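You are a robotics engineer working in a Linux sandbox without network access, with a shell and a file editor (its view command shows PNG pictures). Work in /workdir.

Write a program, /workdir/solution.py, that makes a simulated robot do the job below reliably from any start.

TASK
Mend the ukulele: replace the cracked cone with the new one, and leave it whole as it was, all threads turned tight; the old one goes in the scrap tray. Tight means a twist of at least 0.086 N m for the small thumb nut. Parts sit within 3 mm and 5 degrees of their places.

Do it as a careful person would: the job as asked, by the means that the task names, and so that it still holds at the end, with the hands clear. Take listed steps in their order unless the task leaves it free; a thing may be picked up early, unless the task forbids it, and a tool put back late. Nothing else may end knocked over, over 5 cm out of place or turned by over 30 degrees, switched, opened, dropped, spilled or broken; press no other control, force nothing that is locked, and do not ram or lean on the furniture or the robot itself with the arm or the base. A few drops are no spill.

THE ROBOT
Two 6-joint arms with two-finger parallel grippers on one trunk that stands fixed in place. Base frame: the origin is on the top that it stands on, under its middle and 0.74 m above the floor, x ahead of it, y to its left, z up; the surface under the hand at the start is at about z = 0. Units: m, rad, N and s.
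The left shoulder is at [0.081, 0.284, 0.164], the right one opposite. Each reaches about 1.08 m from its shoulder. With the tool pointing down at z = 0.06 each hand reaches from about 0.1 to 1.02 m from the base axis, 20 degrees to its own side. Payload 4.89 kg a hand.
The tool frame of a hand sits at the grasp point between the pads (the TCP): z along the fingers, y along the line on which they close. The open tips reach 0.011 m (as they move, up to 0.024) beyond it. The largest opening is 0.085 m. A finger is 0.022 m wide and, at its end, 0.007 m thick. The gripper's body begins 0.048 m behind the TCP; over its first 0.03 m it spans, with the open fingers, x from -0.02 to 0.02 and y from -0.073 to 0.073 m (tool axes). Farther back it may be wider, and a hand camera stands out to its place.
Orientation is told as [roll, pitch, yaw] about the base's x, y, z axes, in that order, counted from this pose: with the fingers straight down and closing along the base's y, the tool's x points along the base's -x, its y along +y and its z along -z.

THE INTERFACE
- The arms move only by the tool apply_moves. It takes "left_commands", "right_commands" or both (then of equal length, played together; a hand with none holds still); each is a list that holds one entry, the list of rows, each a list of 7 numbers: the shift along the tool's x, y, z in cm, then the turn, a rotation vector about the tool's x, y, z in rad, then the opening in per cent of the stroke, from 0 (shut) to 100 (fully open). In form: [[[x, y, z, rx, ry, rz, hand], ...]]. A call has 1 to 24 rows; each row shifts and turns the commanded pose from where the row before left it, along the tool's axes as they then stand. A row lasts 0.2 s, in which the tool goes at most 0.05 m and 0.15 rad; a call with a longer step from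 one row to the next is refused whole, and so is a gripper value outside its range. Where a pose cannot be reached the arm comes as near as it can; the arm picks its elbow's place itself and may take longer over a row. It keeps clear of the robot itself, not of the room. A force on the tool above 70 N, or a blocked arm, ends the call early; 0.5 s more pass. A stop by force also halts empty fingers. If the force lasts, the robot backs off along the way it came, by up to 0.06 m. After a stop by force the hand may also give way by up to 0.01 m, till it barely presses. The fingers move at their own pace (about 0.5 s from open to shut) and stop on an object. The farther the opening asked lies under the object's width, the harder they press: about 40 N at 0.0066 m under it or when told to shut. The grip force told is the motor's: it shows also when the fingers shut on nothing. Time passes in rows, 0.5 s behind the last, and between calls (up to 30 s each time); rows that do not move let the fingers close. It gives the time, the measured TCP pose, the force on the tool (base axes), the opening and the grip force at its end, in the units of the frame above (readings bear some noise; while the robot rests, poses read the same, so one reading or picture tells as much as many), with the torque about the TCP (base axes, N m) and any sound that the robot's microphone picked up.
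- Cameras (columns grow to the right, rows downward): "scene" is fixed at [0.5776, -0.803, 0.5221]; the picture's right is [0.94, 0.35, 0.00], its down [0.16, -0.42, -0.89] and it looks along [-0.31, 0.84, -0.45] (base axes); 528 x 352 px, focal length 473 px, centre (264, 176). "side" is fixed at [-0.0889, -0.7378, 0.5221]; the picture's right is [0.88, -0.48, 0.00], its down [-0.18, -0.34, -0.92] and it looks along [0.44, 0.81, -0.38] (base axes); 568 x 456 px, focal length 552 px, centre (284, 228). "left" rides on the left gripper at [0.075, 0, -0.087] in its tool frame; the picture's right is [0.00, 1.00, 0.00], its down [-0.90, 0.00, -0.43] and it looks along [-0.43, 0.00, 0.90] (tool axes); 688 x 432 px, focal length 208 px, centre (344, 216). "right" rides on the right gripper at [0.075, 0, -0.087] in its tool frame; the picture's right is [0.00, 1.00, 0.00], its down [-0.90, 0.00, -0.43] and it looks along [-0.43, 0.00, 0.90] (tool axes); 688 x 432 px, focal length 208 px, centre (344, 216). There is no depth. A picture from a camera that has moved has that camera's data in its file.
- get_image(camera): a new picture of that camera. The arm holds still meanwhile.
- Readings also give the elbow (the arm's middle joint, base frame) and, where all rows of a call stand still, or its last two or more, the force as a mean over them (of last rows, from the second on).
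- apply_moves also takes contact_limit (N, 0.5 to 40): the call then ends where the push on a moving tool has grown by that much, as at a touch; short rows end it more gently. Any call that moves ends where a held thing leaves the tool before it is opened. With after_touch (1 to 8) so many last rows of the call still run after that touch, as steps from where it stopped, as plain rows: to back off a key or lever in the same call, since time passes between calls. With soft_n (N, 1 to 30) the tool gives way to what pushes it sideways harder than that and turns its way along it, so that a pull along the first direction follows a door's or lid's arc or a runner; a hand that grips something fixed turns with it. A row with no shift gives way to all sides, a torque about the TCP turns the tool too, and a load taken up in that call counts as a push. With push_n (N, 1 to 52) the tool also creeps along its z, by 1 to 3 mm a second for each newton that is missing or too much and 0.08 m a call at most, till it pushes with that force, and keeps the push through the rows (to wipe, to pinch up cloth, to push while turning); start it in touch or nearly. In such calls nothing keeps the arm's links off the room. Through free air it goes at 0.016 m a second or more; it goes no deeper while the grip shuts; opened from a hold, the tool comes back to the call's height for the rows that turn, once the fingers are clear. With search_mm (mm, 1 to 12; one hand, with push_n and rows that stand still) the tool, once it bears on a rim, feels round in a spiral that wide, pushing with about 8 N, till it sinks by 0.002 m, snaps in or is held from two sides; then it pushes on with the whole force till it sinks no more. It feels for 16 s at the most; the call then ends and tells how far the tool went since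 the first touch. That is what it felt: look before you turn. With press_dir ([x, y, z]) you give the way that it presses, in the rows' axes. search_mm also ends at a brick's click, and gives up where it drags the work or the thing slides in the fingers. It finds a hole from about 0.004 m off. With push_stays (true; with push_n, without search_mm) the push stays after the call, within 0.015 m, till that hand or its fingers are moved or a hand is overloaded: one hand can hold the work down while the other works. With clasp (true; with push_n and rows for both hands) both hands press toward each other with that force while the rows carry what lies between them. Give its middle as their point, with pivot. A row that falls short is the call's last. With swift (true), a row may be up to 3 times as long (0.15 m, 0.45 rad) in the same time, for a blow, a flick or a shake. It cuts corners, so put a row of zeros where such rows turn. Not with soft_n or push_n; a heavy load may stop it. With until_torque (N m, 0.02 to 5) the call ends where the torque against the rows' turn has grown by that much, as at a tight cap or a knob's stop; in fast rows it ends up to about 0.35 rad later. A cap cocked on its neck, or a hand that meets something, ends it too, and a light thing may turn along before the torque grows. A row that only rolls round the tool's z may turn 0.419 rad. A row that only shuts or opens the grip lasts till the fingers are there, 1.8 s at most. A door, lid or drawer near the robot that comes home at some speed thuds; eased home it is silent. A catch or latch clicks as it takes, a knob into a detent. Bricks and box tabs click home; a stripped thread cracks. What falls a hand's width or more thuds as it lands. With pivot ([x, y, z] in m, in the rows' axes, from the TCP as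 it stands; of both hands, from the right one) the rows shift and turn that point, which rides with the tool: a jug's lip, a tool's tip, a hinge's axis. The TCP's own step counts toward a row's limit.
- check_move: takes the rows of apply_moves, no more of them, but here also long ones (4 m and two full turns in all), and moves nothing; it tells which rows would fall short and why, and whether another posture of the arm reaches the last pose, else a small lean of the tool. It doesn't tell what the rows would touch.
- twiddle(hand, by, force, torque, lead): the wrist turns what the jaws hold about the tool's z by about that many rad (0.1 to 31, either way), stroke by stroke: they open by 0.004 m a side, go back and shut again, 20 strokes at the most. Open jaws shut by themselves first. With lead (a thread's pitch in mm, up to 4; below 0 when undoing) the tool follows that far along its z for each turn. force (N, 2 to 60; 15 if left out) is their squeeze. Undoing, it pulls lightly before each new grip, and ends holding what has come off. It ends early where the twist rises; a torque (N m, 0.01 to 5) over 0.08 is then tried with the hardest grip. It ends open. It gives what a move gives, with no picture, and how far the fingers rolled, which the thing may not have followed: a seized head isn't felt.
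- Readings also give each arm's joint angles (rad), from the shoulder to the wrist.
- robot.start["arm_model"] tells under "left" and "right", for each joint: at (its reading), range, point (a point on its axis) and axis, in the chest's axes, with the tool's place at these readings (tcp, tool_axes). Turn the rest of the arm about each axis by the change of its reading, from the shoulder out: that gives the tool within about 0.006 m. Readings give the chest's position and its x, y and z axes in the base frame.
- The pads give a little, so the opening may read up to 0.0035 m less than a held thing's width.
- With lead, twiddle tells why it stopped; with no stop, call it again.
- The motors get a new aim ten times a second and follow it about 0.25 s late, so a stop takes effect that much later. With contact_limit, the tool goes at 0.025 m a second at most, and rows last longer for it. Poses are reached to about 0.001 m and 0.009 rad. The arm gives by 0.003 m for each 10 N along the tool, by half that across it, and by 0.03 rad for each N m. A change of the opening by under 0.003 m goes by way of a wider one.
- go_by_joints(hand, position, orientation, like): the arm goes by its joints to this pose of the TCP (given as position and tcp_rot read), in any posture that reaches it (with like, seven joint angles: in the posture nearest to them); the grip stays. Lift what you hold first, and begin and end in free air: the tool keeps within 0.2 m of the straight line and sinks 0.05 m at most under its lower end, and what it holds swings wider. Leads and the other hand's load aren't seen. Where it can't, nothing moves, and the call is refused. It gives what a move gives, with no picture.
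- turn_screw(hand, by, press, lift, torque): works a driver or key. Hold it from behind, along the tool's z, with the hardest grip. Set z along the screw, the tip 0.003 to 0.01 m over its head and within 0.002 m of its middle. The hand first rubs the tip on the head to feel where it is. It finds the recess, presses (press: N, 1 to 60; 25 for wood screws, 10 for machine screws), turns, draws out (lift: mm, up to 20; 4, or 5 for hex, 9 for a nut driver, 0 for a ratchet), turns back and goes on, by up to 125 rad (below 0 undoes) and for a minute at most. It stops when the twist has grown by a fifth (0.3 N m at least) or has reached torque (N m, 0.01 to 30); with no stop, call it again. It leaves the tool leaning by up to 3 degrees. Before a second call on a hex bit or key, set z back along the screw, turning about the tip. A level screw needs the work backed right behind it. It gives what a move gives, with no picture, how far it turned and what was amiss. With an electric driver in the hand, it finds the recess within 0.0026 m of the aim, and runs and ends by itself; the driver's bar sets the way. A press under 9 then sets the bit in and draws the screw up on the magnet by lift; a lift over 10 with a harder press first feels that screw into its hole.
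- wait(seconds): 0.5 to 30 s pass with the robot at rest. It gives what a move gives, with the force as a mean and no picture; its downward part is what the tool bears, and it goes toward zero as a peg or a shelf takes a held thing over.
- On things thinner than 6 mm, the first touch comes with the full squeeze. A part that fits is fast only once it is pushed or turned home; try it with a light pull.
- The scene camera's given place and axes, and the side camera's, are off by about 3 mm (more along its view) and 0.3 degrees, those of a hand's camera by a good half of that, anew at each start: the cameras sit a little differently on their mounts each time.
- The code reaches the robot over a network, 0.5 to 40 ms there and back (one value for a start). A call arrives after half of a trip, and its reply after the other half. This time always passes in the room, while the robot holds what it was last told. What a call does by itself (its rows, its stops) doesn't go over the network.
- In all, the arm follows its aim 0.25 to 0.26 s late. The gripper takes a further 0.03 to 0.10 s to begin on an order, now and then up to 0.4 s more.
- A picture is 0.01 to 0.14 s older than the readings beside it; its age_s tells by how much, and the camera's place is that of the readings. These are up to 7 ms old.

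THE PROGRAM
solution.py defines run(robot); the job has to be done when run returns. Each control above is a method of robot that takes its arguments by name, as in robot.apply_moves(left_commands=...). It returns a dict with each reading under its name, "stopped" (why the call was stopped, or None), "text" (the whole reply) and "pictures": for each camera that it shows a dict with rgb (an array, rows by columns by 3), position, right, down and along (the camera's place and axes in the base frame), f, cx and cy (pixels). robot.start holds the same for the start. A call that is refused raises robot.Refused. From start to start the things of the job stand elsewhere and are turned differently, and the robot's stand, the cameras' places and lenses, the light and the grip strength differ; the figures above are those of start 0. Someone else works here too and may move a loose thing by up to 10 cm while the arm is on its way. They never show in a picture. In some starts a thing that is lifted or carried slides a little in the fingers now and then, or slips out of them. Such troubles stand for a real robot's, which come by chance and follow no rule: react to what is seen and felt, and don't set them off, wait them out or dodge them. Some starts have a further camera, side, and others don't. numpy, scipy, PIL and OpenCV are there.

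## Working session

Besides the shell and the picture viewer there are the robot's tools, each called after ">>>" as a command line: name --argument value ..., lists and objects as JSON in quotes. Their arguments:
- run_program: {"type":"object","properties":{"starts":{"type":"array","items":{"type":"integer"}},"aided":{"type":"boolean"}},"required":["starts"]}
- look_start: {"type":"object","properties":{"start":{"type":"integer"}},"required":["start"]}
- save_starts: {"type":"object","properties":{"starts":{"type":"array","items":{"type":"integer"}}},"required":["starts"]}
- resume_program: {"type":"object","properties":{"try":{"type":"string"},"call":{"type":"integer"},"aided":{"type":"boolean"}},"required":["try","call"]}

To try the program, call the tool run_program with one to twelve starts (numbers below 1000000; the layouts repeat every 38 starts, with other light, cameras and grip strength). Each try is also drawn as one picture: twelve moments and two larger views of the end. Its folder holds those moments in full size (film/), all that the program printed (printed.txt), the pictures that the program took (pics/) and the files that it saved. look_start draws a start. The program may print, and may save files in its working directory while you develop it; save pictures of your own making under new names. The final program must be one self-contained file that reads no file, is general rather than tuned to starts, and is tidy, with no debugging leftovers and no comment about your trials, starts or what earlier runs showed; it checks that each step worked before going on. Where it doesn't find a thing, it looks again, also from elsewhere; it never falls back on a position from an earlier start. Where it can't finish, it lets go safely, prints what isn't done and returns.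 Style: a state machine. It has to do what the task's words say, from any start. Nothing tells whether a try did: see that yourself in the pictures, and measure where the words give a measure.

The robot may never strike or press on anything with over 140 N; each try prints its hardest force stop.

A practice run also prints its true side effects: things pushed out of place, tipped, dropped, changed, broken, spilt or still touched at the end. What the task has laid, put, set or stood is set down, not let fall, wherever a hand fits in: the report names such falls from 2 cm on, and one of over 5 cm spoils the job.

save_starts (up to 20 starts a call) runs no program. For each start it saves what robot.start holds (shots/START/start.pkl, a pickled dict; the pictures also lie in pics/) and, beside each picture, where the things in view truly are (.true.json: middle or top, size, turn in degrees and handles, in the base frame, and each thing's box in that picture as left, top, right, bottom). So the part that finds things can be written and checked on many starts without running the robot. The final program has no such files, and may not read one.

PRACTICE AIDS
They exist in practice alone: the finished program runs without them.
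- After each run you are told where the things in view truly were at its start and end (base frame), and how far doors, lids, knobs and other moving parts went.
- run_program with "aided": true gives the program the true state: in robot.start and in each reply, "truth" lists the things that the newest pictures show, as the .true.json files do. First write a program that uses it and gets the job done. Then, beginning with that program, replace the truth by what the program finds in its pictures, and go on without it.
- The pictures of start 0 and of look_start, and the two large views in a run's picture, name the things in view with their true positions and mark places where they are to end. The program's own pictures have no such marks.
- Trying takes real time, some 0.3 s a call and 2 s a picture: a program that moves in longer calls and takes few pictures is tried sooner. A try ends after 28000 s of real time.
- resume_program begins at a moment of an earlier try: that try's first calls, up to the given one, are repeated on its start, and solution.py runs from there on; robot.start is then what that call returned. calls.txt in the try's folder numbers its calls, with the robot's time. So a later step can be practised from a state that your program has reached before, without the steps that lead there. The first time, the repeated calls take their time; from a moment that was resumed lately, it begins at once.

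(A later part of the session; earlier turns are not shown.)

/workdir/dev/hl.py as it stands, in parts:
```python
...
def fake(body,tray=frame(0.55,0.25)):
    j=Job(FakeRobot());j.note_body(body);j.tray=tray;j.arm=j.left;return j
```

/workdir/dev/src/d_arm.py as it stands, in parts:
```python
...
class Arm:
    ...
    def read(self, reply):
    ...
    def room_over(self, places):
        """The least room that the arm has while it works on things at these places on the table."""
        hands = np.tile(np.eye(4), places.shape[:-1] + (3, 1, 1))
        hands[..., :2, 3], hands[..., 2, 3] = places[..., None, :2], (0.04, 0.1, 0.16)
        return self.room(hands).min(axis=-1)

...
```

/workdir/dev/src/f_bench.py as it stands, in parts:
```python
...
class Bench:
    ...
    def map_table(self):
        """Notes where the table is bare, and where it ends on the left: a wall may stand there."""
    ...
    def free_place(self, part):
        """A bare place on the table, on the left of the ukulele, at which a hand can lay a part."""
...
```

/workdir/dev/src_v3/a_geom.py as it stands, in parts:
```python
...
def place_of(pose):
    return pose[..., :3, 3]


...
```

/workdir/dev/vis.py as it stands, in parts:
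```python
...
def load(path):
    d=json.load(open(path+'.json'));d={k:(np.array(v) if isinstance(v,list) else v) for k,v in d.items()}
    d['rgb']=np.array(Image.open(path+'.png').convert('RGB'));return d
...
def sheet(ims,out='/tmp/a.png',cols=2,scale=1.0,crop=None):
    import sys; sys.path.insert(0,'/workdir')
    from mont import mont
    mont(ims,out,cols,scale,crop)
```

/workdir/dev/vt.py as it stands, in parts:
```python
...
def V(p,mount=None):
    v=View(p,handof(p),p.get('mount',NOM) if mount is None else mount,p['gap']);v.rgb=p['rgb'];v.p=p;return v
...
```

```bash
cd /workdir; cat dev/src/g_hands.py dev/src/h_job.py
```

```text
# ---------------------------------------------------------------- handling parts

class Workshop(Bench):
    """Picks, carries and places the parts."""

    SPARE = frame_mm(-54, -154)     # a free place on the ukulele's top, for standing a part up

    def __init__(self, robot):
        super().__init__(robot)
        self.width = 0.0            # of the load between the pads
        self.pinched = False        # whether the load has to be stood up and taken anew

    def pinch_grips(self, part):
        """Grips and their widths by which a part that has fallen over can be stood up, the best first."""
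        relief, rated = self.relief(part), []
        for pinch in part.pinches:
            width = pinch[0] * MM
            grips, covered = part.pinch_grips(pinch, self.chance)
            if not len(grips):
                continue
            hands, helds = part.pose @ grips, inverse(grips)
            room = np.minimum(*(self.room_for(relief, hands @ frame(z=back), width) for back in (0.0, 0.015)))
            snug = self.room_for(relief.grown(2 * MM), hands, width) < 0
            pitches, tilts = part.righting(helds)
            stood = frames(pitches[:, None] * [0, 0, 0, 0, 1, 0])
            fall = Relief().clearance(stood @ helds, part.bulk[:200]) - self.room_for(Relief(), stood, width)
            merit = (0.25 * np.minimum(room / MM, 2.5) + 0.08 * np.minimum(covered, 9) - 0.4 * snug
                     - 0.5 * tilt_of(hands) - 0.4 * abs(pitches) - 4 * np.maximum(tilts - 0.15, 0)
                     - 0.15 * np.maximum(fall / MM + 1, 0))
            rated += [(value, hand, width) for value, hand in zip(merit[room > 0], hands[room > 0])]
        return [(hand, width) for _, hand, width in sorted(rated, key=lambda entry: -entry[0])]

    def choose_grip(self, part):
        """A grip for a part where it lies, its width, and whether it is only a pinch."""
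        for hand in self.true_grips(part, part.pose)[:8]:
            if self.arm.reaches(hand):
                return hand, part.width, False
        for hand, width in self.pinch_grips(part)[:200:5]:
            if self.arm.reaches(hand):
                return hand, width, True
        raise Trouble(f"the fingers have no room at the {part.name}")

    def pick(self, part, *goals):
        """Takes hold of a part that has just been found."""
        self.use_arm_for(part.pose, *goals)
        arm = self.arm
        hand, width, self.pinched = self.choose_grip(part)
        level = tilt_of(part.pose) < 0.01 and not self.pinched
        arm.open_to(width + ELBOW_ROOM)
        self.go_to(hand @ frame(z=0.016))
        if level:
            seen, score = part.shape.find_near([arm.look()], part.pose, part.freedom(4))
            if score < 0.45 or apart(seen, part.pose) > 3.5 * MM:
                raise Trouble(f"the {part.name} is not where it was seen")
            hand, part.pose = seen @ inverse(part.pose) @ hand, seen
        arm.settle(hand @ frame(z=0.016), 0.7 * MM)
        part.astray = True
        sunk = finger_reach(width) - finger_reach(arm.opening)
        if arm.feel_to(hand, 4.0, 2 * MM):
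            if arm.misses(hand)[0] > 2.5 * MM:
                raise Trouble(f"the fingers did not get round the {part.name}")
            hand = hand @ frame(z=(inverse(hand) @ arm.pose)[2, 3] + sunk + MM)
        arm.settle(hand, 0.5 * MM)
        arm.shut()
        if abs(arm.gap - width) > 3.5 * MM or arm.gap < width / 2:
            raise Trouble(f"the fingers missed the {part.name}")
        if level:
            seen, score = part.shape.find_near([arm.look()], part.pose, part.freedom(2))
            held = inverse(arm.pose) @ (seen if score > 0.4 else part.pose)
        else:
            held = inverse(hand) @ part.pose
        self.take(part, held, width)

    def take(self, part, held, width):
        if part.period is None and not self.pinched:
            held = held @ frame(yaw=-angles_of(held)[0])
        self.load, self.width, part.held, part.astray = part, width, held, False

    def holds(self):
        return self.arm.gap > 0.6 * self.width

    def hand_for(self, pose):
        """The hand's pose that brings the load to this one."""
        part, yaw = self.load, self.arm.easy_yaw
        if part.period == PI:
            yaw += wrap(angles_of(pose @ inverse(part.held))[0] - yaw, PI) + angles_of(part.held)[0]
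        return (pose if part.period == 2 * PI else frame(*place_of(pose), yaw)) @ inverse(part.held)

    def carry(self, hand):
        """Takes the load, as low as it can go, to a point over this pose of the hand."""
        arm, part = self.arm, self.load
        start = arm.pose @ part.held
        shift = self.clear_of_foot(part, start) @ inverse(start)
        if np.linalg.norm(place_of(shift)) > 5 * MM:
            arm.rise_to(arm.pose[2, 3] + 8 * MM - start[2, 3], 4 * MM)
            arm.feel_to(shift @ arm.pose, 5.0, 5 * MM)
        way = self.way_to(hand)
        arm.move(frame(*way[0]), 5 * MM, contact_limit=12)
        arm.follow(way, 5 * MM, contact_limit=6)
        if not self.holds():
            raise Trouble(f"the {part.name} left the fingers")

    def lower(self, hand, headroom):
        """Lowers the load till it bears. Gives the height at which the hand stays over this pose."""
        arm = self.arm
        if not arm.feel_to(raised(hand, headroom), 3.0, 3 * MM):
            arm.settle(raised(hand, headroom))
            if not arm.feel_to(raised(hand, -8 * MM)):
                raise Trouble(f"the {self.load.name} finds no hold")
        if not self.holds():
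            raise Trouble(f"the {self.load.name} left the fingers")
        return arm.pose[2, 3] - hand[2, 3]

    def release(self, width):
        self.arm.open_to(width + ELBOW_ROOM)
        self.arm.back_off(0.025)

    def let_go(self, place):
        """Opens the fingers on a load that bears, and notes that it should now be upright at this height."""
        arm, part = self.arm, self.load
        pose = arm.pose @ part.held
        part.pose = frame(*place_of(pose)[:2], place[2, 3], angles_of(pose)[0])
        part.astray = tilt_of(pose) > 0.1
        self.load = None
        self.release(self.width)

    def set_down(self, place, hand=None):
        hand = self.hand_for(place) if hand is None else hand
        self.carry(raised(hand, 8 * MM))
        if self.lower(hand, 8 * MM) > 12 * MM:
            raise Trouble(f"the place for the {self.load.name} is not free")
        self.let_go(place)

    def stand_up(self):
        """Sets a pinched part down as nearly upright as the hand can bring it."""
        part, place = self.load, self.body @ self.SPARE
        hands = []
        for yaw in np.arange(12) * PI / 6:
            hand = frame(yaw=yaw, pitch=float(part.righting(part.held)[0]))
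            centre, foot = place_of(hand @ part.held @ part.shape.centre), apply(hand @ part.held, part.bulk)[:, 2].min()
            hands.append(frame(*place_of(place) - [*centre[:2], foot]) @ hand)
        room = self.room_for(self.relief().grown(4 * MM), np.array(hands), self.width)
        leaning = np.array([hand[0, 2] for hand in hands])
        for at in np.argsort(0.002 * leaning - room):
            if self.arm.reaches(hands[at]):
                return self.set_down(place, hands[at])
        raise Trouble(f"the {part.name} cannot be stood up")

    def seat(self):
        """Lowers the load into its place in the ukulele and keeps hold of it. Tells whether it went in."""
        arm, part = self.arm, self.load
        self.carry(raised(self.hand_for(self.body @ part.entry), part.headroom))
        for attempt in range(4):
            arm.rise_to(self.hand_for(self.body @ part.entry)[2, 3] + part.headroom + 2 * MM, 5 * MM)
            self.follow_body(arm.look())
            hand = self.hand_for(self.body @ part.entry)
            arm.settle(raised(hand, arm.pose[2, 3] - hand[2, 3]), 0.7 * MM)
            if self.lower(hand, part.headroom) > 1.5 * MM and attempt > 0 and part.search:
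                arm.wriggle(part.search)
            if arm.pose[2, 3] - hand[2, 3] < 1.5 * MM and self.holds():
                return True
        return False

    def straddle(self, nut):
        """Puts the open fingers round a nut on its stud."""
        self.use(self.left)
        arm = self.arm
        arm.open_to(nut.width + ELBOW_ROOM)
        self.go_to(raised(frame(*nut.turning_place(self.body), arm.easy_yaw), 0.02))
        self.follow_body(arm.look())
        hand = frame(*nut.turning_place(self.body), arm.easy_yaw)
        arm.settle(raised(hand, 0.02), 0.7 * MM)
        if arm.feel_to(hand, 5.0, 3 * MM) and arm.misses(hand)[0] > 3 * MM:
            nut.astray = True
            raise Trouble(f"the fingers did not get round the {nut.name}")
        arm.settle(hand)

    def turn(self, nut, angle):
        """Turns the nut between the fingers, tightening it if the angle is above 0. Gives why that stopped."""
        force, torque = (15, TIGHTENING_TORQUE) if angle > 0 else (30, LOOSENING_TORQUE)
        stopped, turned = self.arm.twiddle(angle, force, torque)
        if "nothing" in stopped:
            nut.astray = True
            raise Trouble(f"the {nut.name} is not on its stud")
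        nut.turned += math.copysign(turned, angle)
        return stopped

    def undo(self, nut):
        """Turns a nut off its stud and keeps hold of it."""
        self.straddle(nut)
        if not any("come off" in self.turn(nut, -25) for _ in range(5)):
            raise Trouble(f"the {nut.name} does not come off")
        self.pinched, nut.threaded = False, False
        self.take(nut, inverse(nut.turning), nut.width)

    def drive(self, nut):
        """Turns the nut between the fingers down its thread. Tells whether it has got tight.

        The hand's height drifts as it turns, so that is put right before each turn.
        """
        arm = self.arm
        arm.open_to(nut.width + ELBOW_ROOM)
        for _ in range(8):
            arm.settle(raised(arm.pose, nut.turning_place(self.body)[2] - arm.pose[2, 3]), 0.25 * MM)
            stopped = self.turn(nut, 2 * PI)
            if stopped:
                break
        self.release(nut.width)
        return "rose to the torque" in stopped

    def square(self, part, nut):
        """Slackens a nut and squeezes the part under it straight."""
        self.straddle(nut)
        self.turn(nut, -PI)
        self.release(nut.width)
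        self.arm.open_to(part.width + ELBOW_ROOM)
        hand = raised(part.true_grips(self.body @ part.seat, 0.0)[0], MM)
        self.go_to(hand)
        self.arm.settle(hand)
        self.arm.shut()
        self.release(part.width)


# ---------------------------------------------------------------- the job

class State(enum.Enum):
    SURVEY = "find the ukulele, the tray and the new cone"
    UNSCREW = "take off the thumb nuts"
    STRIP = "take off the tailpiece, the cover plate and the biscuit bridge"
    SCRAP = "put the cracked cone in the scrap tray"
    REBUILD = "fit the new cone, the biscuit bridge, the cover plate and the tailpiece"
    SCREW = "fit and tighten the thumb nuts"
    CHECK = "check the ukulele"
    DONE = "done"


class Job(Workshop):
    """The state machine. A state looks whether its next part is where it belongs, and else acts on it."""

    TRIES = 12      # passes for one part

    def __init__(self, robot):
        super().__init__(robot)
        self.tries = 0
        self.bare_place = None      # where the cover plate waits on the table

    def run(self, state=State.SURVEY):
        steps = {State.SURVEY: self.survey, State.UNSCREW: self.unscrew, State.STRIP: self.strip,
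                 State.SCRAP: self.scrap, State.REBUILD: self.rebuild, State.SCREW: self.screw,
                 State.CHECK: self.check}
        troubled = False
        while state is not State.DONE and self.tries < self.TRIES:
            self.tries += 1
            try:
                if troubled:
                    self.recover()
                state, troubled = steps[state](), False
            except (Trouble, self.left.robot.Refused) as trouble:
                print(f"While trying to {state.value}: {trouble}.")
                troubled = True
        self.withdraw()
        if state is State.DONE:
            print("The ukulele is mended.")
        else:
            states = list(State)
            print("Not done: " + "; ".join(rest.value for rest in states[states.index(state):-1]) + ".")

    def finish(self, part):
        part.done, self.tries, self.margin = True, 0, 8 * MM

    def recover(self):
        """Takes stock after a trouble: is the load still there, and are the fingers free?"""
        arm, part = self.arm, self.load
        if part and self.holds():
            self.margin = min(self.margin + 6 * MM, 26 * MM)
            return
        if part:
            self.load, part.astray = None, True
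            part.pose = frame(*place_of(arm.pose @ part.held)[:2], 0.0, angles_of(self.body)[0])
            part.pose[2, 3] -= self.relief(part).clearance(part.pose[None], part.bulk)[0]
        elif arm:
            arm.open_to(max(arm.gap + 8 * MM, arm.opening))
        if arm and arm.pose[2, 3] < TOP_HEIGHT + 0.06:
            arm.back_off(0.03)

    def withdraw(self):
        """Sets down what the hand may still hold, and takes it clear."""
        for step in (self.lay_down, self.recover, self.come_up):
            try:
                step()
            except (Trouble, self.left.robot.Refused) as trouble:
                print(f"While letting go: {trouble}.")

    def lay_down(self):
        if self.load and self.holds():
            self.arm.feel_to(raised(self.arm.pose, -0.2), step=3 * MM)
            self.let_go(self.arm.pose @ self.load.held)

    def fetch(self, part, arrived, *goals):
        """Tells whether a part is in the hand with a true grip. If it has arrived it is left alone."""
        if not self.load:
            self.find(part)
            if arrived():
                self.finish(part)
                return False
            self.pick(part, *goals)
        if self.pinched:
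            self.stand_up()
        return self.load is not None

    def put_aside(self, part):
        if part.small:
            if self.fetch(part, lambda: part.stands_at(self.body @ part.shelf, 6 * MM, 0.3)):
                self.set_down(self.body @ part.shelf)
        else:
            if self.bare_place is None:
                self.map_table()
            if self.bare_place is None or self.load:
                self.bare_place = self.free_place(part)
            if self.fetch(part, lambda: part.stands_at(self.bare_place, 0.015), self.bare_place):
                self.set_down(self.bare_place)

    def is_threaded(self, nut):
        """Whether a nut is on its stud. One that the fingers have missed there is looked for."""
        if nut.threaded and nut.astray:
            nut.astray = False
            nut.pose = self.search(nut)
            nut.threaded = apart(nut.pose, self.body @ nut.seat) < 2.5 * MM and tilt_of(nut.pose) < 0.2
        return nut.threaded

    def survey(self):
        self.map_table()
        self.new_cone.pose = self.spot_new_cone()
        if self.new_cone.pose is None:
            raise Trouble("the new cone was not found")
        self.tray = self.find_tray(self.overviews())
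        return State.UNSCREW

    def unscrew(self):
        nut = next((nut for nut in self.nuts if not nut.done), None)
        if nut is None:
            return State.STRIP
        if self.is_threaded(nut):
            self.undo(nut)
        self.put_aside(nut)
        return State.UNSCREW

    def strip(self):
        part = next((part for part in (self.tailpiece, self.plate, self.biscuit) if not part.done), None)
        if part is None:
            return State.SCRAP
        self.put_aside(part)
        return State.STRIP

    def scrap(self):
        cone = self.old_cone
        if cone.done:
            for part in self.parts:
                part.done = part is cone
            return State.REBUILD
        if self.fetch(cone, lambda: cone.stands_at(raised(self.tray, 4 * MM), 0.03)):
            self.carry(self.hand_for(raised(self.tray, 0.045)))
            pose, score = TRAY.find_near([self.past_load(self.arm.look())], self.tray, LEVEL * 8)
            if score > 0.25:
                self.tray = pose
                self.set_down(raised(pose, 4 * MM))
            else:
                self.seat()
                self.let_go(self.body @ cone.seat)
                self.use(self.left)
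                self.tray = self.find_tray(self.overviews())
        return State.SCRAP

    def rebuild(self):
        part = next((part for part in (self.new_cone, self.biscuit, self.plate, self.tailpiece) if not part.done), None)
        if part is None:
            return State.SCREW
        if self.fetch(part, lambda: part.stands_at(self.body @ part.seat, 2.5 * MM, 0.07)):
            seated = self.seat()
            if seated or not part.small:
                self.let_go(self.body @ part.seat)
                part.astray = not seated
            else:
                self.set_down(self.body @ part.shelf)
        return State.REBUILD

    def screw(self):
        nut = next((nut for nut in self.nuts[::-1] if not nut.done), None)
        if nut is None:
            return State.CHECK
        if self.is_threaded(nut):
            self.straddle(nut)
            was_tight, nut.tight = nut.tight, self.drive(nut)
            if was_tight and nut.tight:
                self.accept(nut)
        elif self.fetch(nut, lambda: False):
            if self.seat():
                self.load, nut.pose = None, self.body @ nut.seat
                nut.threaded, nut.turned, nut.tight = True, 0.0, False
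                nut.tight = self.drive(nut)
            else:
                self.set_down(self.body @ nut.shelf)
        return State.SCREW

    def accept(self, nut):
        """Makes sure that a nut that was tight at two tries is home, and that what it clamps lies straight."""
        if nut.turned < 0.8 * nut.THREAD:
            self.undo(nut)
            raise Trouble(f"the {nut.name} jams on its thread")
        part = self.tailpiece
        if apart(nut.seat, part.seat) < MM and self.tries < self.TRIES - 4:
            pose = self.inspect(part, 0.4)
            if pose is not None and angle_of(inverse(self.body) @ pose) > 0.05:
                nut.tight = False
                self.square(part, nut)
                raise Trouble(f"the {part.name} has turned with the nut")
        self.finish(nut)

    def check(self):
        for part in (self.tailpiece, self.plate):
            pose = self.inspect(part, 0.4)
            if pose is None or apart(pose, self.body @ part.seat) > 3 * MM:
                raise Trouble(f"the {part.name} is not seen in its place")
        return State.DONE


def run(robot):
    Job(robot).run()
```

```bash
cd /workdir; cat dev/src/b_vision.py dev/src/c_shapes.py
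```

```text
# ---------------------------------------------------------------- pictures

def ramp(value, low, high):
    return np.clip((value - low) / (high - low), 0.0, 1.0)


def finger_reach(gap):
    """How far the finger tips reach beyond the TCP at this opening."""
    return float(np.interp(gap, [0.017, 0.025, 0.039, 0.051, 0.085],
                           [0.0243, 0.0239, 0.0227, 0.0208, 0.0108]))


def finger_sections(gap):
    """Cuts through one half of the gripper from its tip up: half width, from y, to y and z in mm."""
    tip, inner = -finger_reach(gap) / MM, gap / 2 / MM
    return np.array([(11.5, inner - 0.3, inner + 8.5, tip - 0.5),
                     (12.0, inner - 0.3, inner + 10, tip + 18),
                     (14.0, inner - 0.3, inner + 24, tip + 36),
                     (16.0, inner / 2 - 2, inner / 2 + 50, 45.0),
                     (22.0, -10.0, 60.0, 55.0),
                     (30.0, -10.0, 60.0, 80.0)])


def shades_of(rgb):
    """Maps that are about 1 higher on things of one colour than around them."""
    rgb = rgb.astype(np.float32)
    red, green, blue = rgb[..., 0], rgb[..., 1], rgb[..., 2]
    peak = rgb.max(axis=2)
    level = peak + 12
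    light = np.log(rgb.mean(axis=2) + 10) / 0.7
    red_lead, green_lead = (red - green) / level, (green - blue) / level
    slope_u, slope_v = (cv2.Sobel(light, cv2.CV_32F, *way, scale=1 / 8) for way in ((1, 0), (0, 1)))
    uu, uv, vv = (cv2.GaussianBlur(product, (0, 0), 1.2)
                  for product in (slope_u * slope_u, slope_u * slope_v, slope_v * slope_v))
    return {
        "rgb": rgb,
        "grain": np.dstack([uu - vv, 2 * uv]) / (uu + vv + 0.0008)[..., None],
        "blue": ramp(blue - red, -30, 60),
        "brass": ramp(green_lead, 0.18, 0.40) * ramp(red_lead, 0.45, 0.35),
        "grey": ramp((peak - rgb.min(axis=2)) / level, 0.38, 0.18),
        "red": ramp(red_lead, 0.33, 0.50),
        "wood": ramp(abs(red_lead - 0.20), 0.12, 0.09) * ramp(abs(green_lead - 0.23), 0.11, 0.08),
        "light": light,
        "dark": -light,
        "change": light,
    }


class View:
    """A hand camera's picture, with the pose that the hand had."""

    def __init__(self, picture, hand, mount, gap):
        self.shades = shades_of(picture["rgb"])
        self.focal = float(picture["f"])
        self.middle = np.array([picture["cx"], picture["cy"]], float) - 0.5
        self.hand = hand
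        self.set_mount(mount)
        self.shades["seen"] = self._past_fingers(gap)

    def set_mount(self, mount):
        self.eye = place_of(self.hand @ mount)
        self.to_camera = inverse(self.hand @ mount)

    def _past_fingers(self, gap):
        """1 where the gripper does not hide the room."""
        seen = np.ones(self.shades["light"].shape, np.float32)
        for side in (1, -1):
            corners = [[(x, side * y, z) for x in (-wide, wide) for y in (near, far)]
                       for wide, near, far, z in finger_sections(gap)]
            for lower, upper in zip(corners, corners[1:]):
                self._hide(seen, apply(self.hand, np.array(lower + upper) * MM))
        return seen

    def without(self, points):
        """The same view, with the part of it that these points cover counted as hidden."""
        view = copy.copy(self)
        view.shades = dict(self.shades, seen=self.shades["seen"].copy())
        view._hide(view.shades["seen"], points)
        return view

    def _hide(self, seen, points):
        cv2.fillConvexPoly(seen, cv2.convexHull(np.round(self.project(points)).astype(np.int32)), 0.0)

    def project(self, points):
        local = apply(self.to_camera, points)
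        return self.middle + self.focal * local[..., :2] / np.maximum(local[..., 2:], 0.005)

    def sample(self, shade, pixels):
        """A shade at these pixels, which come in rows and columns."""
        return cv2.remap(self.shades[shade], pixels.astype(np.float32), None, cv2.INTER_LINEAR)

    def flatten(self, shade, grid, height):
        """A shade as it lies on a level plane, seen from above."""
        return self.sample(shade, self.project(np.dstack([grid, np.full(grid.shape[:2], height)])))

    def trace(self, pose, points, tangents):
        """The pixels of a thing's edge points and their outward directions in the picture."""
        pixels = self.project(apply(pose, points))
        along = unit(self.project(apply(pose, points + 0.1 * MM * tangents)) - pixels)
        return pixels, np.stack([-along[:, 1], along[:, 0]], axis=1)


def grid_round(centre, half, cell):
    steps = np.arange(-round(half / cell), round(half / cell) + 1) * cell
    return np.dstack(np.meshgrid(centre[0] + steps, centre[1] + steps, indexing="ij"))


# ---------------------------------------------------------------- shapes (given in mm)

def ring(radius, z, x=0.0, y=0.0, count=32):
    turn = np.arange(count) * 2 * PI / count
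    return np.stack([x + radius * np.cos(turn), y + radius * np.sin(turn), np.full(count, z)], 1)


def drum(radius, bottom, top, count=32):
    return np.vstack([ring(radius, bottom, count=count), ring(radius, top, count=count)])


def block(xs, ys, zs):
    return np.array([(x, y, z) for x in xs for y in ys for z in zs], float)


class Edges:
    """A group of edges across which one shade falls. The shade "change" may also rise."""

    weight = 1.0

    def drop(self, inner, outer):
        return abs(inner - outer) * 2 if self.shade == "change" else inner - outer


class Lines(Edges):
    """Closed edges on a thing's top. Going along each, the shade is high on the left."""

    def __init__(self, shade, *loops):
        self.shade = shade
        self.points = np.vstack(loops) * MM
        self.tangents = unit(np.vstack([np.roll(p, -1, 0) - np.roll(p, 1, 0) for p in loops]))

    def edges(self, view, pose):
        return self.points, self.tangents


class Bores(Lines):
    """The mouths of holes that go through a thing, from its top down to z = 0."""

    def __init__(self, *loops, weight=1.0):
        super().__init__("dark", *loops)
        self.weight = weight

    def edges(self, view, pose):
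        if unit(view.eye - place_of(pose)) @ pose[:3, 2] > 0:
            return self.points, self.tangents
        return self.points * [1, 1, 0], -self.tangents


class Solids(Edges):
    """Convex bodies of one shade, whose joint silhouette is the edge."""

    def __init__(self, shade, *bodies):
        self.shade = shade
        self.bodies = [body * MM for body in bodies]
        self.points = np.vstack(self.bodies)

    def edges(self, view, pose):
        shadows = [view.project(apply(pose, body)).astype(np.float32) for body in self.bodies]
        orders = [cv2.convexHull(s, clockwise=True, returnPoints=False).ravel() for s in shadows]
        hulls = [shadow[order] for shadow, order in zip(shadows, orders)]
        points, tangents = [], []
        for body, order, hull in zip(self.bodies, orders, hulls):
            sides = np.roll(hull, -1, 0) - hull
            lengths = np.linalg.norm(sides, axis=1) + 1e-9
            ends = np.cumsum(lengths)
            run = (np.arange(64) + 0.5) * ends[-1] / 64
            side = np.searchsorted(ends, run)
            share = (1 - (ends[side] - run) / lengths[side])[:, None]
            corners, steps = body[order], np.roll(body[order], -1, 0) - body[order]
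            bare = [all(cv2.pointPolygonTest(other, (float(u), float(v)), True) < -0.3
                        for other in hulls if other is not hull)
                    for u, v in hull[side] + share * sides[side]]
            points.append((corners[side] + share * steps[side])[bare])
            tangents.append(unit(steps[side])[bare])
        return np.vstack(points), np.vstack(tangents)


class Shape:
    """What a thing looks like: its edges, and its plan view if it is searched for on a plane."""

    def __init__(self, *groups, plan=None):
        self.groups = groups
        self.plan = plan if plan is None else plan * MM
        self.points = np.vstack([group.points for group in groups])
        self.centre = frame(*(self.points.min(axis=0) + self.points.max(axis=0)) / 2)
        self.size = np.linalg.norm(self.points - place_of(self.centre), axis=1).max()

    def scores(self, view, poses, slack=1.25):
        """For each of some nearby poses, the share of the edges in view that show there."""
        poses = np.asarray(poses)
        middle = poses[np.argmin(((poses - poses.mean(axis=0)) ** 2).sum(axis=(1, 2)))]
        total = 0.0
        for group in self.groups:
            points, tangents = group.edges(view, middle)
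            outward = view.trace(middle, points, tangents)[1] * slack
            pixels = view.project(apply_each(poses, points))
            inner, outer = pixels - outward, pixels + outward
            seen = view.sample("seen", inner) * view.sample("seen", outer)
            drop = group.drop(view.sample(group.shade, inner), view.sample(group.shade, outer))
            total += group.weight * (seen * ramp(drop, 0.1, 0.5)).sum(1) / np.maximum(seen.sum(1), len(points) / 4)
        return total / sum(group.weight for group in self.groups)

    def score(self, view, pose):
        return float(self.scores(view, [pose])[0])

    def match(self, view, pose, reach):
        """Looks for each edge within reach pixels. Gives a function: how far a pose misses them."""
        steps = np.arange(-reach - 3.25, reach + 3.26, 0.5)
        between = steps[3:-4] + 0.25
        window = (abs(between) <= reach) * (1 - abs(between) / (4 * reach))
        found = []
        for group in self.groups:
            points, tangents = group.edges(view, pose)
            pixels, outward = view.trace(pose, points, tangents)
            across = pixels[:, None] + steps[:, None] * outward[:, None]
            shade = view.sample(group.shade, across)
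            right_way = ramp(group.drop(shade[:, :-7], shade[:, 7:]), 0.15, 0.5)
            change = np.linalg.norm(np.diff(view.sample("rgb", across), axis=1), axis=2)[:, 3:-3]
            best = (cv2.blur(change, (3, 1)) * right_way * window).argmax(axis=1)
            mass = change ** 2 * (abs(between - between[best, None]) <= 1.01)
            edge = pixels + ((mass * between).sum(1) / (mass.sum(1) + 1e-9))[:, None] * outward
            seen = view.sample("seen", edge[:, None] + np.array([[-1.5], [1.5]]) * outward[:, None])
            found.append((points, edge, outward, right_way[np.arange(len(best)), best] * seen.min(1)))
        points, edge, outward, weight = (np.concatenate(column) for column in zip(*found))
        return lambda at: weight * ((view.project(apply(at, points)) - edge) * outward).sum(1)

    def spots(self, view, centre, half, level, yaws, count):
        """The likeliest poses for the thing standing at this level, by its plan view."""
        size = np.linalg.norm(self.plan[:, :2], axis=1).max()
        cell = min(size / 6, 4 * MM)
        grid = grid_round(centre, half + size, cell)
        height = level + self.plan[0, 2]
        seen = view.flatten("seen", grid, height)
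        shade = view.flatten(self.groups[0].shade, grid, height)
        shade = np.where(seen > 0.99, shade - np.median(shade), 0).astype(np.float32)
        radius = round(size / cell) + 5
        answers = []
        for yaw in yaws:
            inside = np.zeros((2 * radius + 1,) * 2, np.float32)
            corners = apply(frame(yaw=yaw), self.plan)[:, 1::-1] / cell + radius
            cv2.fillPoly(inside, [np.round(corners).astype(np.int32)], 1.0)
            core = cv2.erode(inside, np.ones((3, 3)))
            band = cv2.dilate(inside, np.ones((9, 9))) - cv2.dilate(inside, np.ones((3, 3)))
            kernel = core / core.sum() - band / band.sum()
            answers.append(cv2.filter2D(shade, -1, kernel, borderType=cv2.BORDER_CONSTANT))
        best, turn = np.max(answers, axis=0), np.argmax(answers, axis=0)
        best[np.linalg.norm(grid - centre[:2], axis=2) > half] = 0
        poses = []
        while len(poses) < count and best.max() > 0.12:
            at = np.unravel_index(best.argmax(), best.shape)
            poses.append(frame(*grid[at], level, yaws[turn[at]]))
            best[np.linalg.norm(grid - grid[at], axis=2) < size] = 0
        return poses

    def scan(self, views, pose, spread, pivot=None, counts=9):
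        """The best pose on a grid of shifts and turns about the pivot, up to spread each way."""
        pivot = pose if pivot is None else pivot
        axes = [np.linspace(-1, 1, n) if s else [0.0] for s, n in zip(spread, np.broadcast_to(counts, 6))]
        shares = np.stack(np.meshgrid(*axes, indexing="ij"), axis=-1).reshape(-1, 6)
        poses = pivot @ frames(shares * spread) @ inverse(pivot) @ pose
        scores = sum(self.scores(view, poses, slack) for view in views for slack in (1.25, 2.5))
        return poses[np.argmax(scores - 0.01 * (shares ** 2).sum(1))]

    def fit(self, views, pose, spread, pivot=None):
        """Draws a nearly right pose onto the edges in the pictures. Gives the pose and its score."""
        pivot = pose if pivot is None else pivot
        spread = np.array(spread, float)
        free = np.flatnonzero(spread)
        rest = inverse(pivot) @ pose

        def moved(values):
            change = np.zeros(6)
            change[free] = values * spread[free]
            return pivot @ frame(*change) @ rest

        def misses(values):
            at = moved(values)
            return np.concatenate([match(at) for match in matches] + [0.5 * values])

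        values = np.zeros(len(free))
        for reach in (3.0, 2.0, 1.5):
            matches = [self.match(view, moved(values), reach) for view in views]
            values = least_squares(misses, values, loss="cauchy", f_scale=reach / 4, max_nfev=12).x
        pose = moved(values)
        return pose, float(np.mean([self.score(view, pose) for view in views]))

    def find_near(self, views, pose, spread, pivot=None, counts=9):
        return self.fit(views, self.scan(views, pose, spread, pivot, counts), spread, pivot)

    def contrast(self, view, poses, band):
        """A broad measure of how the thing stands out at each pose, however that is turned."""
        compass = ring(1.0, 0.0, count=24)[:, :2]
        blobs = [group for group in self.groups if isinstance(group, Solids) and group.shade != "change"]
        blobs = blobs or self.groups[:1]
        total = 0.0
        for group in blobs:
            pixels = view.project(apply_each(poses, thinned(group.points, 32))).astype(np.float32)
            rim = np.take_along_axis(pixels, (compass[::2] @ pixels.transpose(0, 2, 1)).argmax(2)[..., None], 1)
            rim = np.stack([rim, (rim + np.roll(rim, -1, 1)) / 2], axis=2).reshape(len(poses), -1, 2)
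            spokes = rim - rim.mean(axis=1, keepdims=True)
            slack = band * np.linalg.norm(spokes, axis=2, keepdims=True).mean(axis=1, keepdims=True)
            inner, outer = rim - band * spokes, rim + slack * compass
            within = np.minimum(view.sample(group.shade, inner), view.sample(group.shade, rim - 2 * band * spokes))
            drop = within - view.sample(group.shade, outer)
            seen = view.sample("seen", inner) * view.sample("seen", outer)
            total += (seen * ramp(drop, 0.0, 0.6)).sum(1) / np.maximum(seen.sum(1), 16)
        return total / len(blobs)

    def hunt(self, views, poses, doubt, spin):
        """Climbs from many random poses to those that suit the pictures best. Gives them in order."""
        chance = np.random.default_rng(0)
        stride = np.array([self.size] * 3 + [1.5 * spin, 1.5, 1.5])

        def rate(some, band):
            return np.concatenate([np.mean([self.contrast(view, lot, band) for view in views], axis=0) - doubt(lot)
                                   for lot in np.array_split(some, len(some) // 2000 + 1)])

        for kept, band in ((600, 0.3), (400, 0.2), (250, 0.12), (150, 0.07)):
            scores = rate(poses, band)
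            best = np.argsort(-scores)[:kept]
            poses, scores = poses[best], scores[best]
            for _ in range(25):
                steps = chance.normal(size=(len(poses), 6)) * stride * band * chance.random((len(poses), 1))
                tried = poses @ self.centre @ frames(steps) @ inverse(self.centre)
                rated = rate(tried, band)
                poses[rated > scores] = tried[rated > scores]
                scores = np.maximum(scores, rated)
        order = np.argsort(-scores)
        return poses[order[scores[order] > 0.15]]

    def unlike(self, poses, count, turns_count):
        """The first few of these poses that differ from each other in place, or else in tilt."""
        marks = np.hstack([place_of(poses @ self.centre) / self.size / (1 if turns_count else 4),
                           poses[:, :3, 2] * turns_count, poses[:, :3, 1] * turns_count * (self.size > 0.02)])
        chosen, left = [], np.ones(len(poses), bool)
        while len(chosen) < count and left.any():
            chosen.append(poses[left.argmax()])
            left &= np.linalg.norm(marks - marks[left.argmax()], axis=1) > 0.35
        return chosen


def calibrate(views, shape, pose, mount):
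    """Finds where the camera truly sits on its hand, from several views of one level thing."""
    spread = np.array([3 * MM] * 3 + [0.01] * 3 + [10 * MM, 10 * MM, 0.05])

    def unpack(values):
        change = values * spread
        seat = mount @ frame(*change[:6])
        for view in views:
            view.set_mount(seat)
        return seat, pose @ frame(change[6], change[7], 0.0, change[8])

    def misses(values):
        at = unpack(values)[1]
        return np.concatenate([match(at) for match in matches] + [0.5 * values])

    values = np.zeros(9)
    for reach in (8.0, 5.0, 3.0, 2.0, 1.5):
        matches = [shape.match(view, unpack(values)[1], reach) for view in views]
        values = least_squares(misses, values, loss="cauchy", f_scale=reach / 4, max_nfev=15).x
    mount, pose = unpack(values)
    return mount, pose, min(shape.score(view, pose) for view in views)


# ---------------------------------------------------------------- the things (mm)

# The ukulele's frame lies on its top, over the middle of the well, with the neck toward -y.
TOP_HEIGHT = 73 * MM
BODY_RADII = [      # the edge of the painted top round (0, -50), from the tail on, every 3 degrees
    156.9, 157.0, 157.2, 157.6, 158.1, 158.6, 159.1, 159.6, 159.8, 159.9, 159.5, 158.7, 157.4,
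    155.5, 153.3, 150.7, 147.7, 144.3, 140.6, 136.6, 132.3, 127.8, 123.0, 118.1, 113.1, 108.0,
    102.9, 97.9, 93.4, 89.5, 86.3, 83.7, 81.7, 80.3, 79.4, 79.0, 79.0, 79.5, 80.6, 82.4, 84.8,
    88.6, 93.9, 101.1, 110.0, 119.4, 128.2, 135.5, 141.4, 146.4, 150.4, 153.2, 155.2, 156.4,
    157.3, 157.6, 157.6, 157.5, 157.3, 157.1, 157.0]


def body_outline():
    radii = np.array(BODY_RADII + BODY_RADII[-2:0:-1])
    turn = np.radians(3 * np.arange(len(radii)))
    return np.stack([-radii * np.sin(turn), radii * np.cos(turn) - 50, np.full(len(radii), -0.25)], 1)


def plate_holes():
    """The four fields of sound holes in the cover plate."""
    return [ring(2.3, 2.0, radius * math.cos(turn), radius * math.sin(turn), count=6)
            for radius, count in ((40, 3), (50, 4), (60, 5), (69, 4))
            for quarter in range(4)
            for turn in (quarter + 0.5) * PI / 2 + (np.arange(count) - (count - 1) / 2) * 9.6 / radius]


def oblong(half_x, half_y, z):
    return np.array([(half_x, -half_y, z), (half_x, half_y, z), (-half_x, half_y, z), (-half_x, -half_y, z)], float)


class RidgedCone(Shape):
    """A cone may have the colour of what lies round it, so it is told by the run of its ridges."""

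    def __init__(self):
        super().__init__(Lines("change", ring(74, 1, count=64)), Lines("change", ring(20, 27), ring(10.5, 27)))
        self.ridges = Lines("light", *(ring(radius, (74 - radius) * 0.39, count=25) for radius in range(26, 73, 5)))

    def contrast(self, view, poses, band=None):
        pixels = view.project(apply_each(poses, self.ridges.points))
        ahead = view.project(apply_each(poses, self.ridges.points + 0.1 * MM * self.ridges.tangents))
        along = unit(ahead - pixels)
        grain = view.sample("grain", pixels)
        agree = (grain[..., 0] * (along[..., 1] ** 2 - along[..., 0] ** 2)
                 - grain[..., 1] * 2 * along[..., 0] * along[..., 1])
        seen = view.sample("seen", pixels)
        return 1.25 * (seen * agree).sum(1) / np.maximum(seen.sum(1), seen.shape[1] * 0.6)

    def scores(self, view, poses, slack=1.25):
        return (super().scores(view, poses, slack) + self.contrast(view, np.asarray(poses))) / 2


BODY = Shape(Lines("blue", body_outline()), plan=body_outline())
TRAY = Shape(Solids("red", block((-88.5, 88.5), (-88.5, 88.5), (0, 35))), plan=oblong(90, 90, 25))
BRIGHT_CONE = Shape(Solids("grey", np.vstack([drum(74, 0, 1.9, count=64), ring(20, 27)])), plan=ring(74, 2))
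CONE = RidgedCone()
PLATE = Shape(Lines("grey", ring(92, 2, count=72)), Lines("dark", *plate_holes()))
NUT = Shape(Solids("brass", drum(8.7, 6, 14.8), drum(5.8, 0, 6)), Bores(ring(2.3, 14.8, count=24)))
FALLEN_NUT = Shape(NUT.groups[0], Solids("change", drum(8.9, 6, 14.9), drum(5.9, 0, 6)),
                   Bores(ring(2.3, 14.8, count=8), weight=0.4))
TAILPIECE = Shape(Solids("brass", block((-17, 17), (-25, 25), (0, 3)), block((-17, 17), (-25, -18), (0, 11.4))),
                  Bores(ring(2.4, 3, count=12), ring(2.1, 3, y=19, count=12), weight=0.5))
BISCUIT = Shape(Solids("dark", drum(20, 6, 13.5)), Solids("light", block((-17.8, 17.8), (-2, 2), (13.5, 21.5))))


# ---------------------------------------------------------------- room and bulk

def spaced(start, end, step=1.0):
    return np.linspace(start, end, math.ceil(np.linalg.norm(np.subtract(end, start)) / step) + 1)


def lathed(*profile):
    """Points on the surface that a profile of radii and heights sweeps round z."""
    return np.vstack([ring(radius, z, count=math.ceil(2 * PI * radius) + 1)
                      for start, end in zip(profile, profile[1:]) for radius, z in spaced(start, end)])


def slab(xs, ys, zs, step=1.0):
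    return block(spaced(*xs, step), spaced(*ys, step), spaced(*zs, step))


def hand_bulk(gap):
    """Points on the fingers, the gripper, the camera and the wrist."""
    sections = finger_sections(gap)
    cuts = np.vstack([spaced(lower, upper, 9.0) for lower, upper in zip(sections, sections[1:])])
    half = np.vstack([block(np.linspace(-wide, wide, 5), (near, far), [z]) for wide, near, far, z in cuts])
    camera = slab((-97, -27), (-25, 25), (72, 72), 14.0)
    wrist = [ring(48, z, count=10) for z in (110, 170, 230)]
    return np.vstack([half, half * [1, -1, 1], camera, *wrist]) * MM


class Relief:
    """A map of how high the things on the table reach."""

    CELL = 1.5 * MM
    CORNER = np.array([-0.15, -0.55])

    def __init__(self, heights=None):
        self.heights = np.zeros((640, 800), np.float32) if heights is None else heights

    def _cells(self, points):
        cells = np.round((points[..., :2] - self.CORNER) / self.CELL).astype(np.int32)
        return np.clip(cells, 0, np.array(self.heights.shape, np.int32) - 1)

    def paint(self, pose, outline):
        """Sets the height within a level outline that is given in mm."""
        corners = apply(pose, outline * MM)
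        cv2.fillPoly(self.heights, [self._cells(corners)[:, ::-1].copy()], float(corners[0, 2]))

    def add(self, points):
        np.maximum.at(self.heights, tuple(self._cells(points).T), points[:, 2].astype(np.float32))

    def grown(self, reach):
        """The same map with everything wider by this much, or narrower if that is below 0."""
        size = 2 * round(abs(reach) / self.CELL) + 1
        disc = cv2.getStructuringElement(cv2.MORPH_ELLIPSE, (size, size))
        return Relief((cv2.dilate if reach > 0 else cv2.erode)(self.heights, disc))

    def under(self, points):
        cells = self._cells(points)
        return self.heights[cells[..., 0], cells[..., 1]]

    def clearance(self, poses, bulk):
        """For each pose of a thing, by how much it could sink before it touches."""
        lots = (apply_each(lot, bulk) for lot in np.array_split(poses, len(poses) * len(bulk) // 500000 + 1))
        return np.concatenate([(points[..., 2] - self.under(points)).min(axis=1) for points in lots])


def bare_relief(body, tray):
    """The table with the ukulele's body in its cradle, the scrap tray and the leaflet."""
    relief = Relief()
    sunk = -TOP_HEIGHT / MM
    relief.paint(body @ frame_mm(y=-60), oblong(120, 187, sunk + 6))
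    for x, y in block((-89, 89), (100, -86, -205), [0])[:, :2]:
        relief.paint(body, ring(11, sunk + 45, x, y))
    relief.paint(body, (body_outline() + [0, 50, 0]) * [1.025, 1.02, 0] - [0, 50, 0])
    relief.paint(body, ring(75.5, -28, count=72))
    relief.paint(body @ frame_mm(y=-380), oblong(24, 244, 7))
    for x, y, top in ((0, 84, 14), (0, 103, 8), (66, -52, 11), (-66, -52, 11)):
        relief.paint(body, ring(2.2, top, x, y))
    if tray is not None:
        relief.paint(tray, oblong(91, 91, 35))
        relief.paint(tray, oblong(85, 85, 4))
    # The leaflet leans away behind the ukulele, on the right of the tray.
    end = (body[1, 3] + 0.17 if tray is None else tray[1, 3] - 0.115) / MM
    for rise in range(10, 280, 10):
        front = body[0, 3] / MM + 134 + rise * 0.6
        relief.paint(frame_mm(front + 300, end - 500), oblong(300, 500, rise))
    return relief
```

```bash
cd /workdir; cat dev/hl.py dev/vt.py dev/ed.py dev/lg.sh dev/nuts.py; cat /tmp/t6.py; ls runs; ls runs/015* | head -30; ls shots | wc -l
```

```text
import time
exec(open('/workdir/dev/vt.py').read())
def drops(name,pat='013_start*'):
    for d in sorted(glob.glob('/workdir/runs/'+pat)):
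        for r in pickle.load(open(d+'/drops.pkl','rb')):
            if r['name'].endswith(name): r['run']=d.split('/')[-1];yield r
def crop(p,c,r,size):
    v=V(p);uv=v.project(np.array(c));h=r*208/np.linalg.norm(apply(v.to_camera,np.array(c)))
    return np.array(Image.fromarray(p['rgb']).crop([int(uv[0]-h),int(uv[1]-h),int(uv[0]+h),int(uv[1]+h)]).resize((size,size),Image.BICUBIC))
class FakeRobot:
    start=pickle.load(open('/workdir/shots/3/start.pkl','rb'))
def fake(body,tray=frame(0.55,0.25)):
    j=Job(FakeRobot());j.note_body(body);j.tray=tray;j.arm=j.left;return j
import sys,glob,pickle; sys.path.insert(0,'/workdir/dev')
for f in sorted(glob.glob('/workdir/dev/src/[a-h]_*.py')): exec(compile(open(f).read(),f,'exec'))
from vis import P,sheet,save,Image
import lay
NOM=np.eye(4);NOM[:3,:3]=np.diag(TOOL_AXES)@np.array([[0,1,0],[-.9026,0,-.4305],[-.4305,0,.9026]]).T;NOM[:3,3]=[-.075,0,.087]
def handof(p):
    if 'hand' in p: return p['hand']
    H=np.eye(4);H[:3,:3]=p['R']@np.diag(TOOL_AXES);H[:3,3]=p['tcp'];return H
def mountof(x):
    D=np.eye(4);D[:3,:3]=Rotation.from_rotvec(x[3:6]).as_matrix();D[:3,3]=x[:3];return NOM@D
def V(p,mount=None):
    v=View(p,handof(p),p.get('mount',NOM) if mount is None else mount,p['gap']);v.rgb=p['rgb'];v.p=p;return v
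def fmt(T): return f"{(T[:3,3]*1000).round(2).tolist()} {np.degrees(angles_of(T)).round(2).tolist()}"
def draw(v,items,box=None,k=4,mask=True,size=None,shade=None):
    px=[(v.trace(T,*g.edges(v,T))) for sh,T in items for g in sh.groups]
    if box is None:
        a=np.vstack([p for p,_ in px]);c=(a.max(0)+a.min(0))/2;r=max((a.max(0)-a.min(0))/[4,3])*.5+5;box=[int(c[0]-4*r),int(c[1]-3*r),int(c[0]+4*r),int(c[1]+3*r)]
    if size: k=size/(box[2]-box[0])
    im=v.rgb.copy() if shade is None else np.dstack([(np.clip(v.shades[shade],0,1)*255).astype(np.uint8)]*3)
    if mask: im[v.shades['seen']<.5,1]//=2;im[v.shades['seen']<.5,2]|=64
    im=np.array(Image.fromarray(im).crop(box).resize((int((box[2]-box[0])*k),int((box[3]-box[1])*k)),Image.BICUBIC))
    for p,n in px:
        for q,m in zip((p+.5-box[:2])*k,n):
            cv2.line(im,tuple(int(t) for t in np.clip(q,-999,9999)),tuple(int(t) for t in np.clip(q+m*3,-999,9999)),(0,255,0));cv2.circle(im,tuple(int(t) for t in np.clip(q,-999,9999)),1,(255,0,0),-1)
    return im
def sub(f,a,b,n=1):
    p='/workdir/dev/src/'+f;s=open(p).read();assert s.count(a)==n,(f,a,s.count(a));open(p,'w').write(s.replace(a,b))
def cut(f,a,b,new):
    p='/workdir/dev/src/'+f;s=open(p).read();assert s.count(a)==1,(f,a,s.count(a));i=s.index(a);j=s.index(b,i+1) if b else len(s);open(p,'w').write(s[:i]+new+s[j:])
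#!/bin/bash
# lg.sh run from to  (robot seconds)
awk -v a=$2 -v b=$3 '{t=substr($1,2)+0; if(t>=a&&t<=b)print}' runs/$1/log.txt | grep -v "${4:-   ~\|settle\|\] *pic}" | cut -c1-${5:-175}
import re,sys,glob,pickle,numpy as np
for d in sorted(glob.glob('/workdir/runs/'+sys.argv[1]+'_start*')):
    L=open(d+'/log.txt').read().split('\n');on=False;cur=[];xy=None;pend=False;lastF=None
    for l in L:
        if '= screw' in l: on=True
        if not on: continue
        m=re.search(r'(feel_to|wriggle).*F\[(.*?)\]',l)
        if m: lastF=m.group(1)[0]+m.group(2).split(',')[2].strip()
        if 'seat -> True' in l: cur.append('F'+lastF)
        m=re.search(r'twiddle (\S+).*\((.*) ([\d.]+)\) <(\S+) (\S+) (\S+)\|',l)
        if m:
            xy=np.array([float(m.group(4)),float(m.group(5))])/1000
            if m.group(2): cur.append(('R' if 'rose' in m.group(2) else '?')+'%.1f'%float(m.group(3)));pend=True
            else: cur.append('%.0f'%float(m.group(6)))
        m=re.search(r'pic (\d+)',l)
        if m and pend:
            pend=False;p=pickle.load(open(d+'/p%03d.pkl'%int(m.group(1)),'rb'))
            t=[t for t in p['truth'] or [] if 'nut' in t['name'] and np.linalg.norm(t['centre'][:2]-xy)<0.006]
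            cur.append('[%d]'%((t[0]['yaw']+90+135)%180-135) if t else '[-]')
        if '> finish' in l: cur.append('|')
    if cur: print(d.split('_')[-1],' '.join(cur))
exec(open('/workdir/dev/vt.py').read())
def reach_y(W,foot=np.array([.06,.42])):
    d=W[...,:2]-foot;far=np.maximum(np.linalg.norm(d,axis=-1),.14)
    th=np.arctan2(d[...,1],d[...,0])+np.arcsin(.134/far);rad=np.sqrt(far**2-.134**2)-.1;h=W[...,2]-.164;D=np.hypot(rad,h)
    e=.425*np.cos(np.arctan2(h,rad)+np.arccos(np.clip((.425**2+D**2-.392**2)/(2*.425*D),-1,1)))
    return foot[1]+np.maximum(e*np.sin(th),rad*np.sin(th))
ims=[];seen=set()
for s in lay.STARTS:
    th=lay.layout(s);c=np.array(th['cracked cone']['centre'][:2]);t=th['scrap tray'];n=np.array(th['new cone']['centre'][:2])
    g=grid_round([.35,.3],.45,5*MM)
    T=frame(*t['centre'][:2],0,np.radians(t['yaw']));loc=apply(inverse(T),np.dstack([g,g[...,:1]*0]))
    dt=np.linalg.norm(np.maximum(abs(loc[...,:2])-.08,0),axis=2)-.01
    dm=np.linalg.norm(np.maximum(abs(g-c-[0,-.06])-[.12,.187],0),axis=2)
    dn=np.linalg.norm(g-n,axis=2)-.074
    away=n-[.06,.42];n2=n+unit(away)*max(0,.2-np.linalg.norm(away));dn=np.minimum(dn,np.linalg.norm(g-n2,axis=2)-.074)
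    df=np.linalg.norm(g-[.06,.42],axis=2)
    dl=np.linalg.norm(np.maximum(np.dstack([c[0]+.14-g[...,0],g[...,1]-(t['centre'][1]-.106)]),0),axis=2)
    room=np.min([dt,dm,dn,df-.09,dl,c[1]+.58-g[...,1],c[0]+.44-g[...,0],np.linalg.norm(g,axis=2)-.1,g[...,0]+.05],axis=0)-.092
    wall=c[1]+.58-np.max([reach_y(np.dstack([g,np.full(g.shape[:2],z+.242)])) for z in (.05,.15,.25,.4)],axis=0)
    okL=(df>=.275)&(df<.75)&(wall>.065)
    okR=(np.linalg.norm(g-[.06,-.42],axis=2)<.88)&(df>.22)
    print(s,c.round(2),'tray',t['centre'][:2],'cone',n,'L %.0f'%(room[okL].max()*1000),g[okL][room[okL].argmax()].round(3),'R %.0f'%(room[okR].max()*1000),g[okR][room[okR].argmax()].round(3))
    im=np.zeros(g.shape[:2]+(3,),np.uint8);im[room>-.092]=70;im[...,0]+=(okL*60).astype(np.uint8);im[...,2]+=(okR*60).astype(np.uint8);im[...,1]+=((room>.008)*150).astype(np.uint8)
    im=np.ascontiguousarray(im[::-1,::-1]);cv2.putText(im,str(s),(2,14),0,.5,(255,255,255));ims.append(im)
sheet(ims,cols=8)
003_start0
004_start0
005_start22
005_start24
005_start26
005_start3
006_start0
006_start1
006_start14
007_start0
008_start13
008_start19
008_start22
008_start24
008_start25
008_start26
008_start27
008_start29
008_start3
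008_start37
009_start0
009_start14
009_start22
009_start24
009_start25
009_start3
010_start24
010_start3
011_start0
011_start1
011_start10
011_start2
011_start4
011_start5
011_start6
011_start7
011_start8
011_start9
012_start0
013_start0
013_start1
013_start10
013_start11
013_start2
013_start4
013_start5
013_start7
014_start0
014_start1
015_start13
015_start19
015_start2
015_start22
015_start25
015_start26
015_start27
015_start3
015_start5
015_start6
015_start8
015_start9
016_start28
runs/015_start13:
calls.txt
film
film.png
log.txt
p001.pkl
p002.pkl
p003.pkl
p004.pkl
p005.pkl
p006.pkl
p007.pkl
p008.pkl
p009.pkl
p010.pkl
p011.pkl
p012.pkl
p013.pkl
p014.pkl
p015.pkl
p016.pkl
p017.pkl
p018.pkl
p019.pkl
p020.pkl
p021.pkl
p022.pkl
p023.pkl
p024.pkl
p025.pkl
37
```

```bash
cd /workdir; cat > /tmp/m1.py <<'E'
exec(open('/workdir/dev/hl.py').read())
import re
ims=[]
for d in sorted(glob.glob('/workdir/runs/01[45]_start*')):
    ps=[pickle.load(open(f,'rb')) for f in sorted(glob.glob(d+'/p*.pkl'))]
    ov={}
    for p in ps:
        if p['side']=='left' and abs(p['hand'][2,3]-.35)<.003 and p['body'] is not None:
            k=tuple(p['hand'][:2,3].round(2)); ov.setdefault(k,p)
    last=[p for p in ps if p['tray'] is not None][0]
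    j=fake(last['body'],last['tray']);j.left.calibrated=True;j.new_cone.pose=last['poses']['new cone']
    j.overviews=lambda:[V(p) for p in ov.values()]
    try:
        t=time.time();j.map_table();pl=j.free_place(j.plate);t=time.time()-t
    except Trouble as e: print(d,len(ov),e);continue
    rooms=[a.room_over(place_of(pl)[None])[0] for a in (j.left,j.right)]
    print(d[-10:],len(ov),'wall %.3f true %.3f'%(j.left.wall,last['body'][1,3]+.58),place_of(pl).round(3),np.round(rooms,3),'cone room',[a.room_over(place_of(j.new_cone.pose)[None])[0].round(3) for a in (j.left,j.right)],'tray',j.left.room_over(place_of(j.tray)[None])[0].round(3),'%.1fs'%t)
    im=np.dstack([j.bare*120]*3).astype(np.uint8);im[...,0]+=((j.left.room_over(j.GRID)>0)*60).astype(np.uint8);im[...,2]+=((j.right.room_over(j.GRID)>0)*60).astype(np.uint8)
    c=(place_of(pl)[:2]-j.GRID[0,0])/.005;cv2.circle(im,(int(c[1]),int(c[0])),18,(0,255,0))
    im=np.ascontiguousarray(im[::-1,::-1]);cv2.putText(im,d.split('start')[-1],(2,14),0,.5,(255,255,255));ims.append(im)
sheet(ims,cols=5)
E
python /tmp/m1.py
```

```text
Traceback (most recent call last):
  File "/tmp/m1.py", line 11, in <module>
    j=fake(last['body'],last['tray']);j.left.calibrated=True;j.new_cone.pose=last['poses']['new cone']
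  File "<string>", line 13, in fake
  File "/workdir/dev/src/h_job.py", line 22, in __init__
    super().__init__(robot)
    ~~~~~~~~~~~~~~~~^^^^^^^
  File "/workdir/dev/src/g_hands.py", line 11, in __init__
    super().__init__(robot)
    ~~~~~~~~~~~~~~~~^^^^^^^
  File "/workdir/dev/src/f_bench.py", line 13, in __init__
    self.left, self.right = Arm(robot, "left"), Arm(robot, "right")
                            ~~~^^^^^^^^^^^^^^^
  File "/workdir/dev/src/d_arm.py", line 25, in __init__
    self.read(robot.start)
    ~~~~~~~~~^^^^^^^^^^^^^
  File "/workdir/dev/src/d_arm.py", line 43, in read
    wound = (joints[6] - joints[0]) * self.sign
                                      ^^^^^^^^^
AttributeError: 'Arm' object has no attribute 'sign'
```

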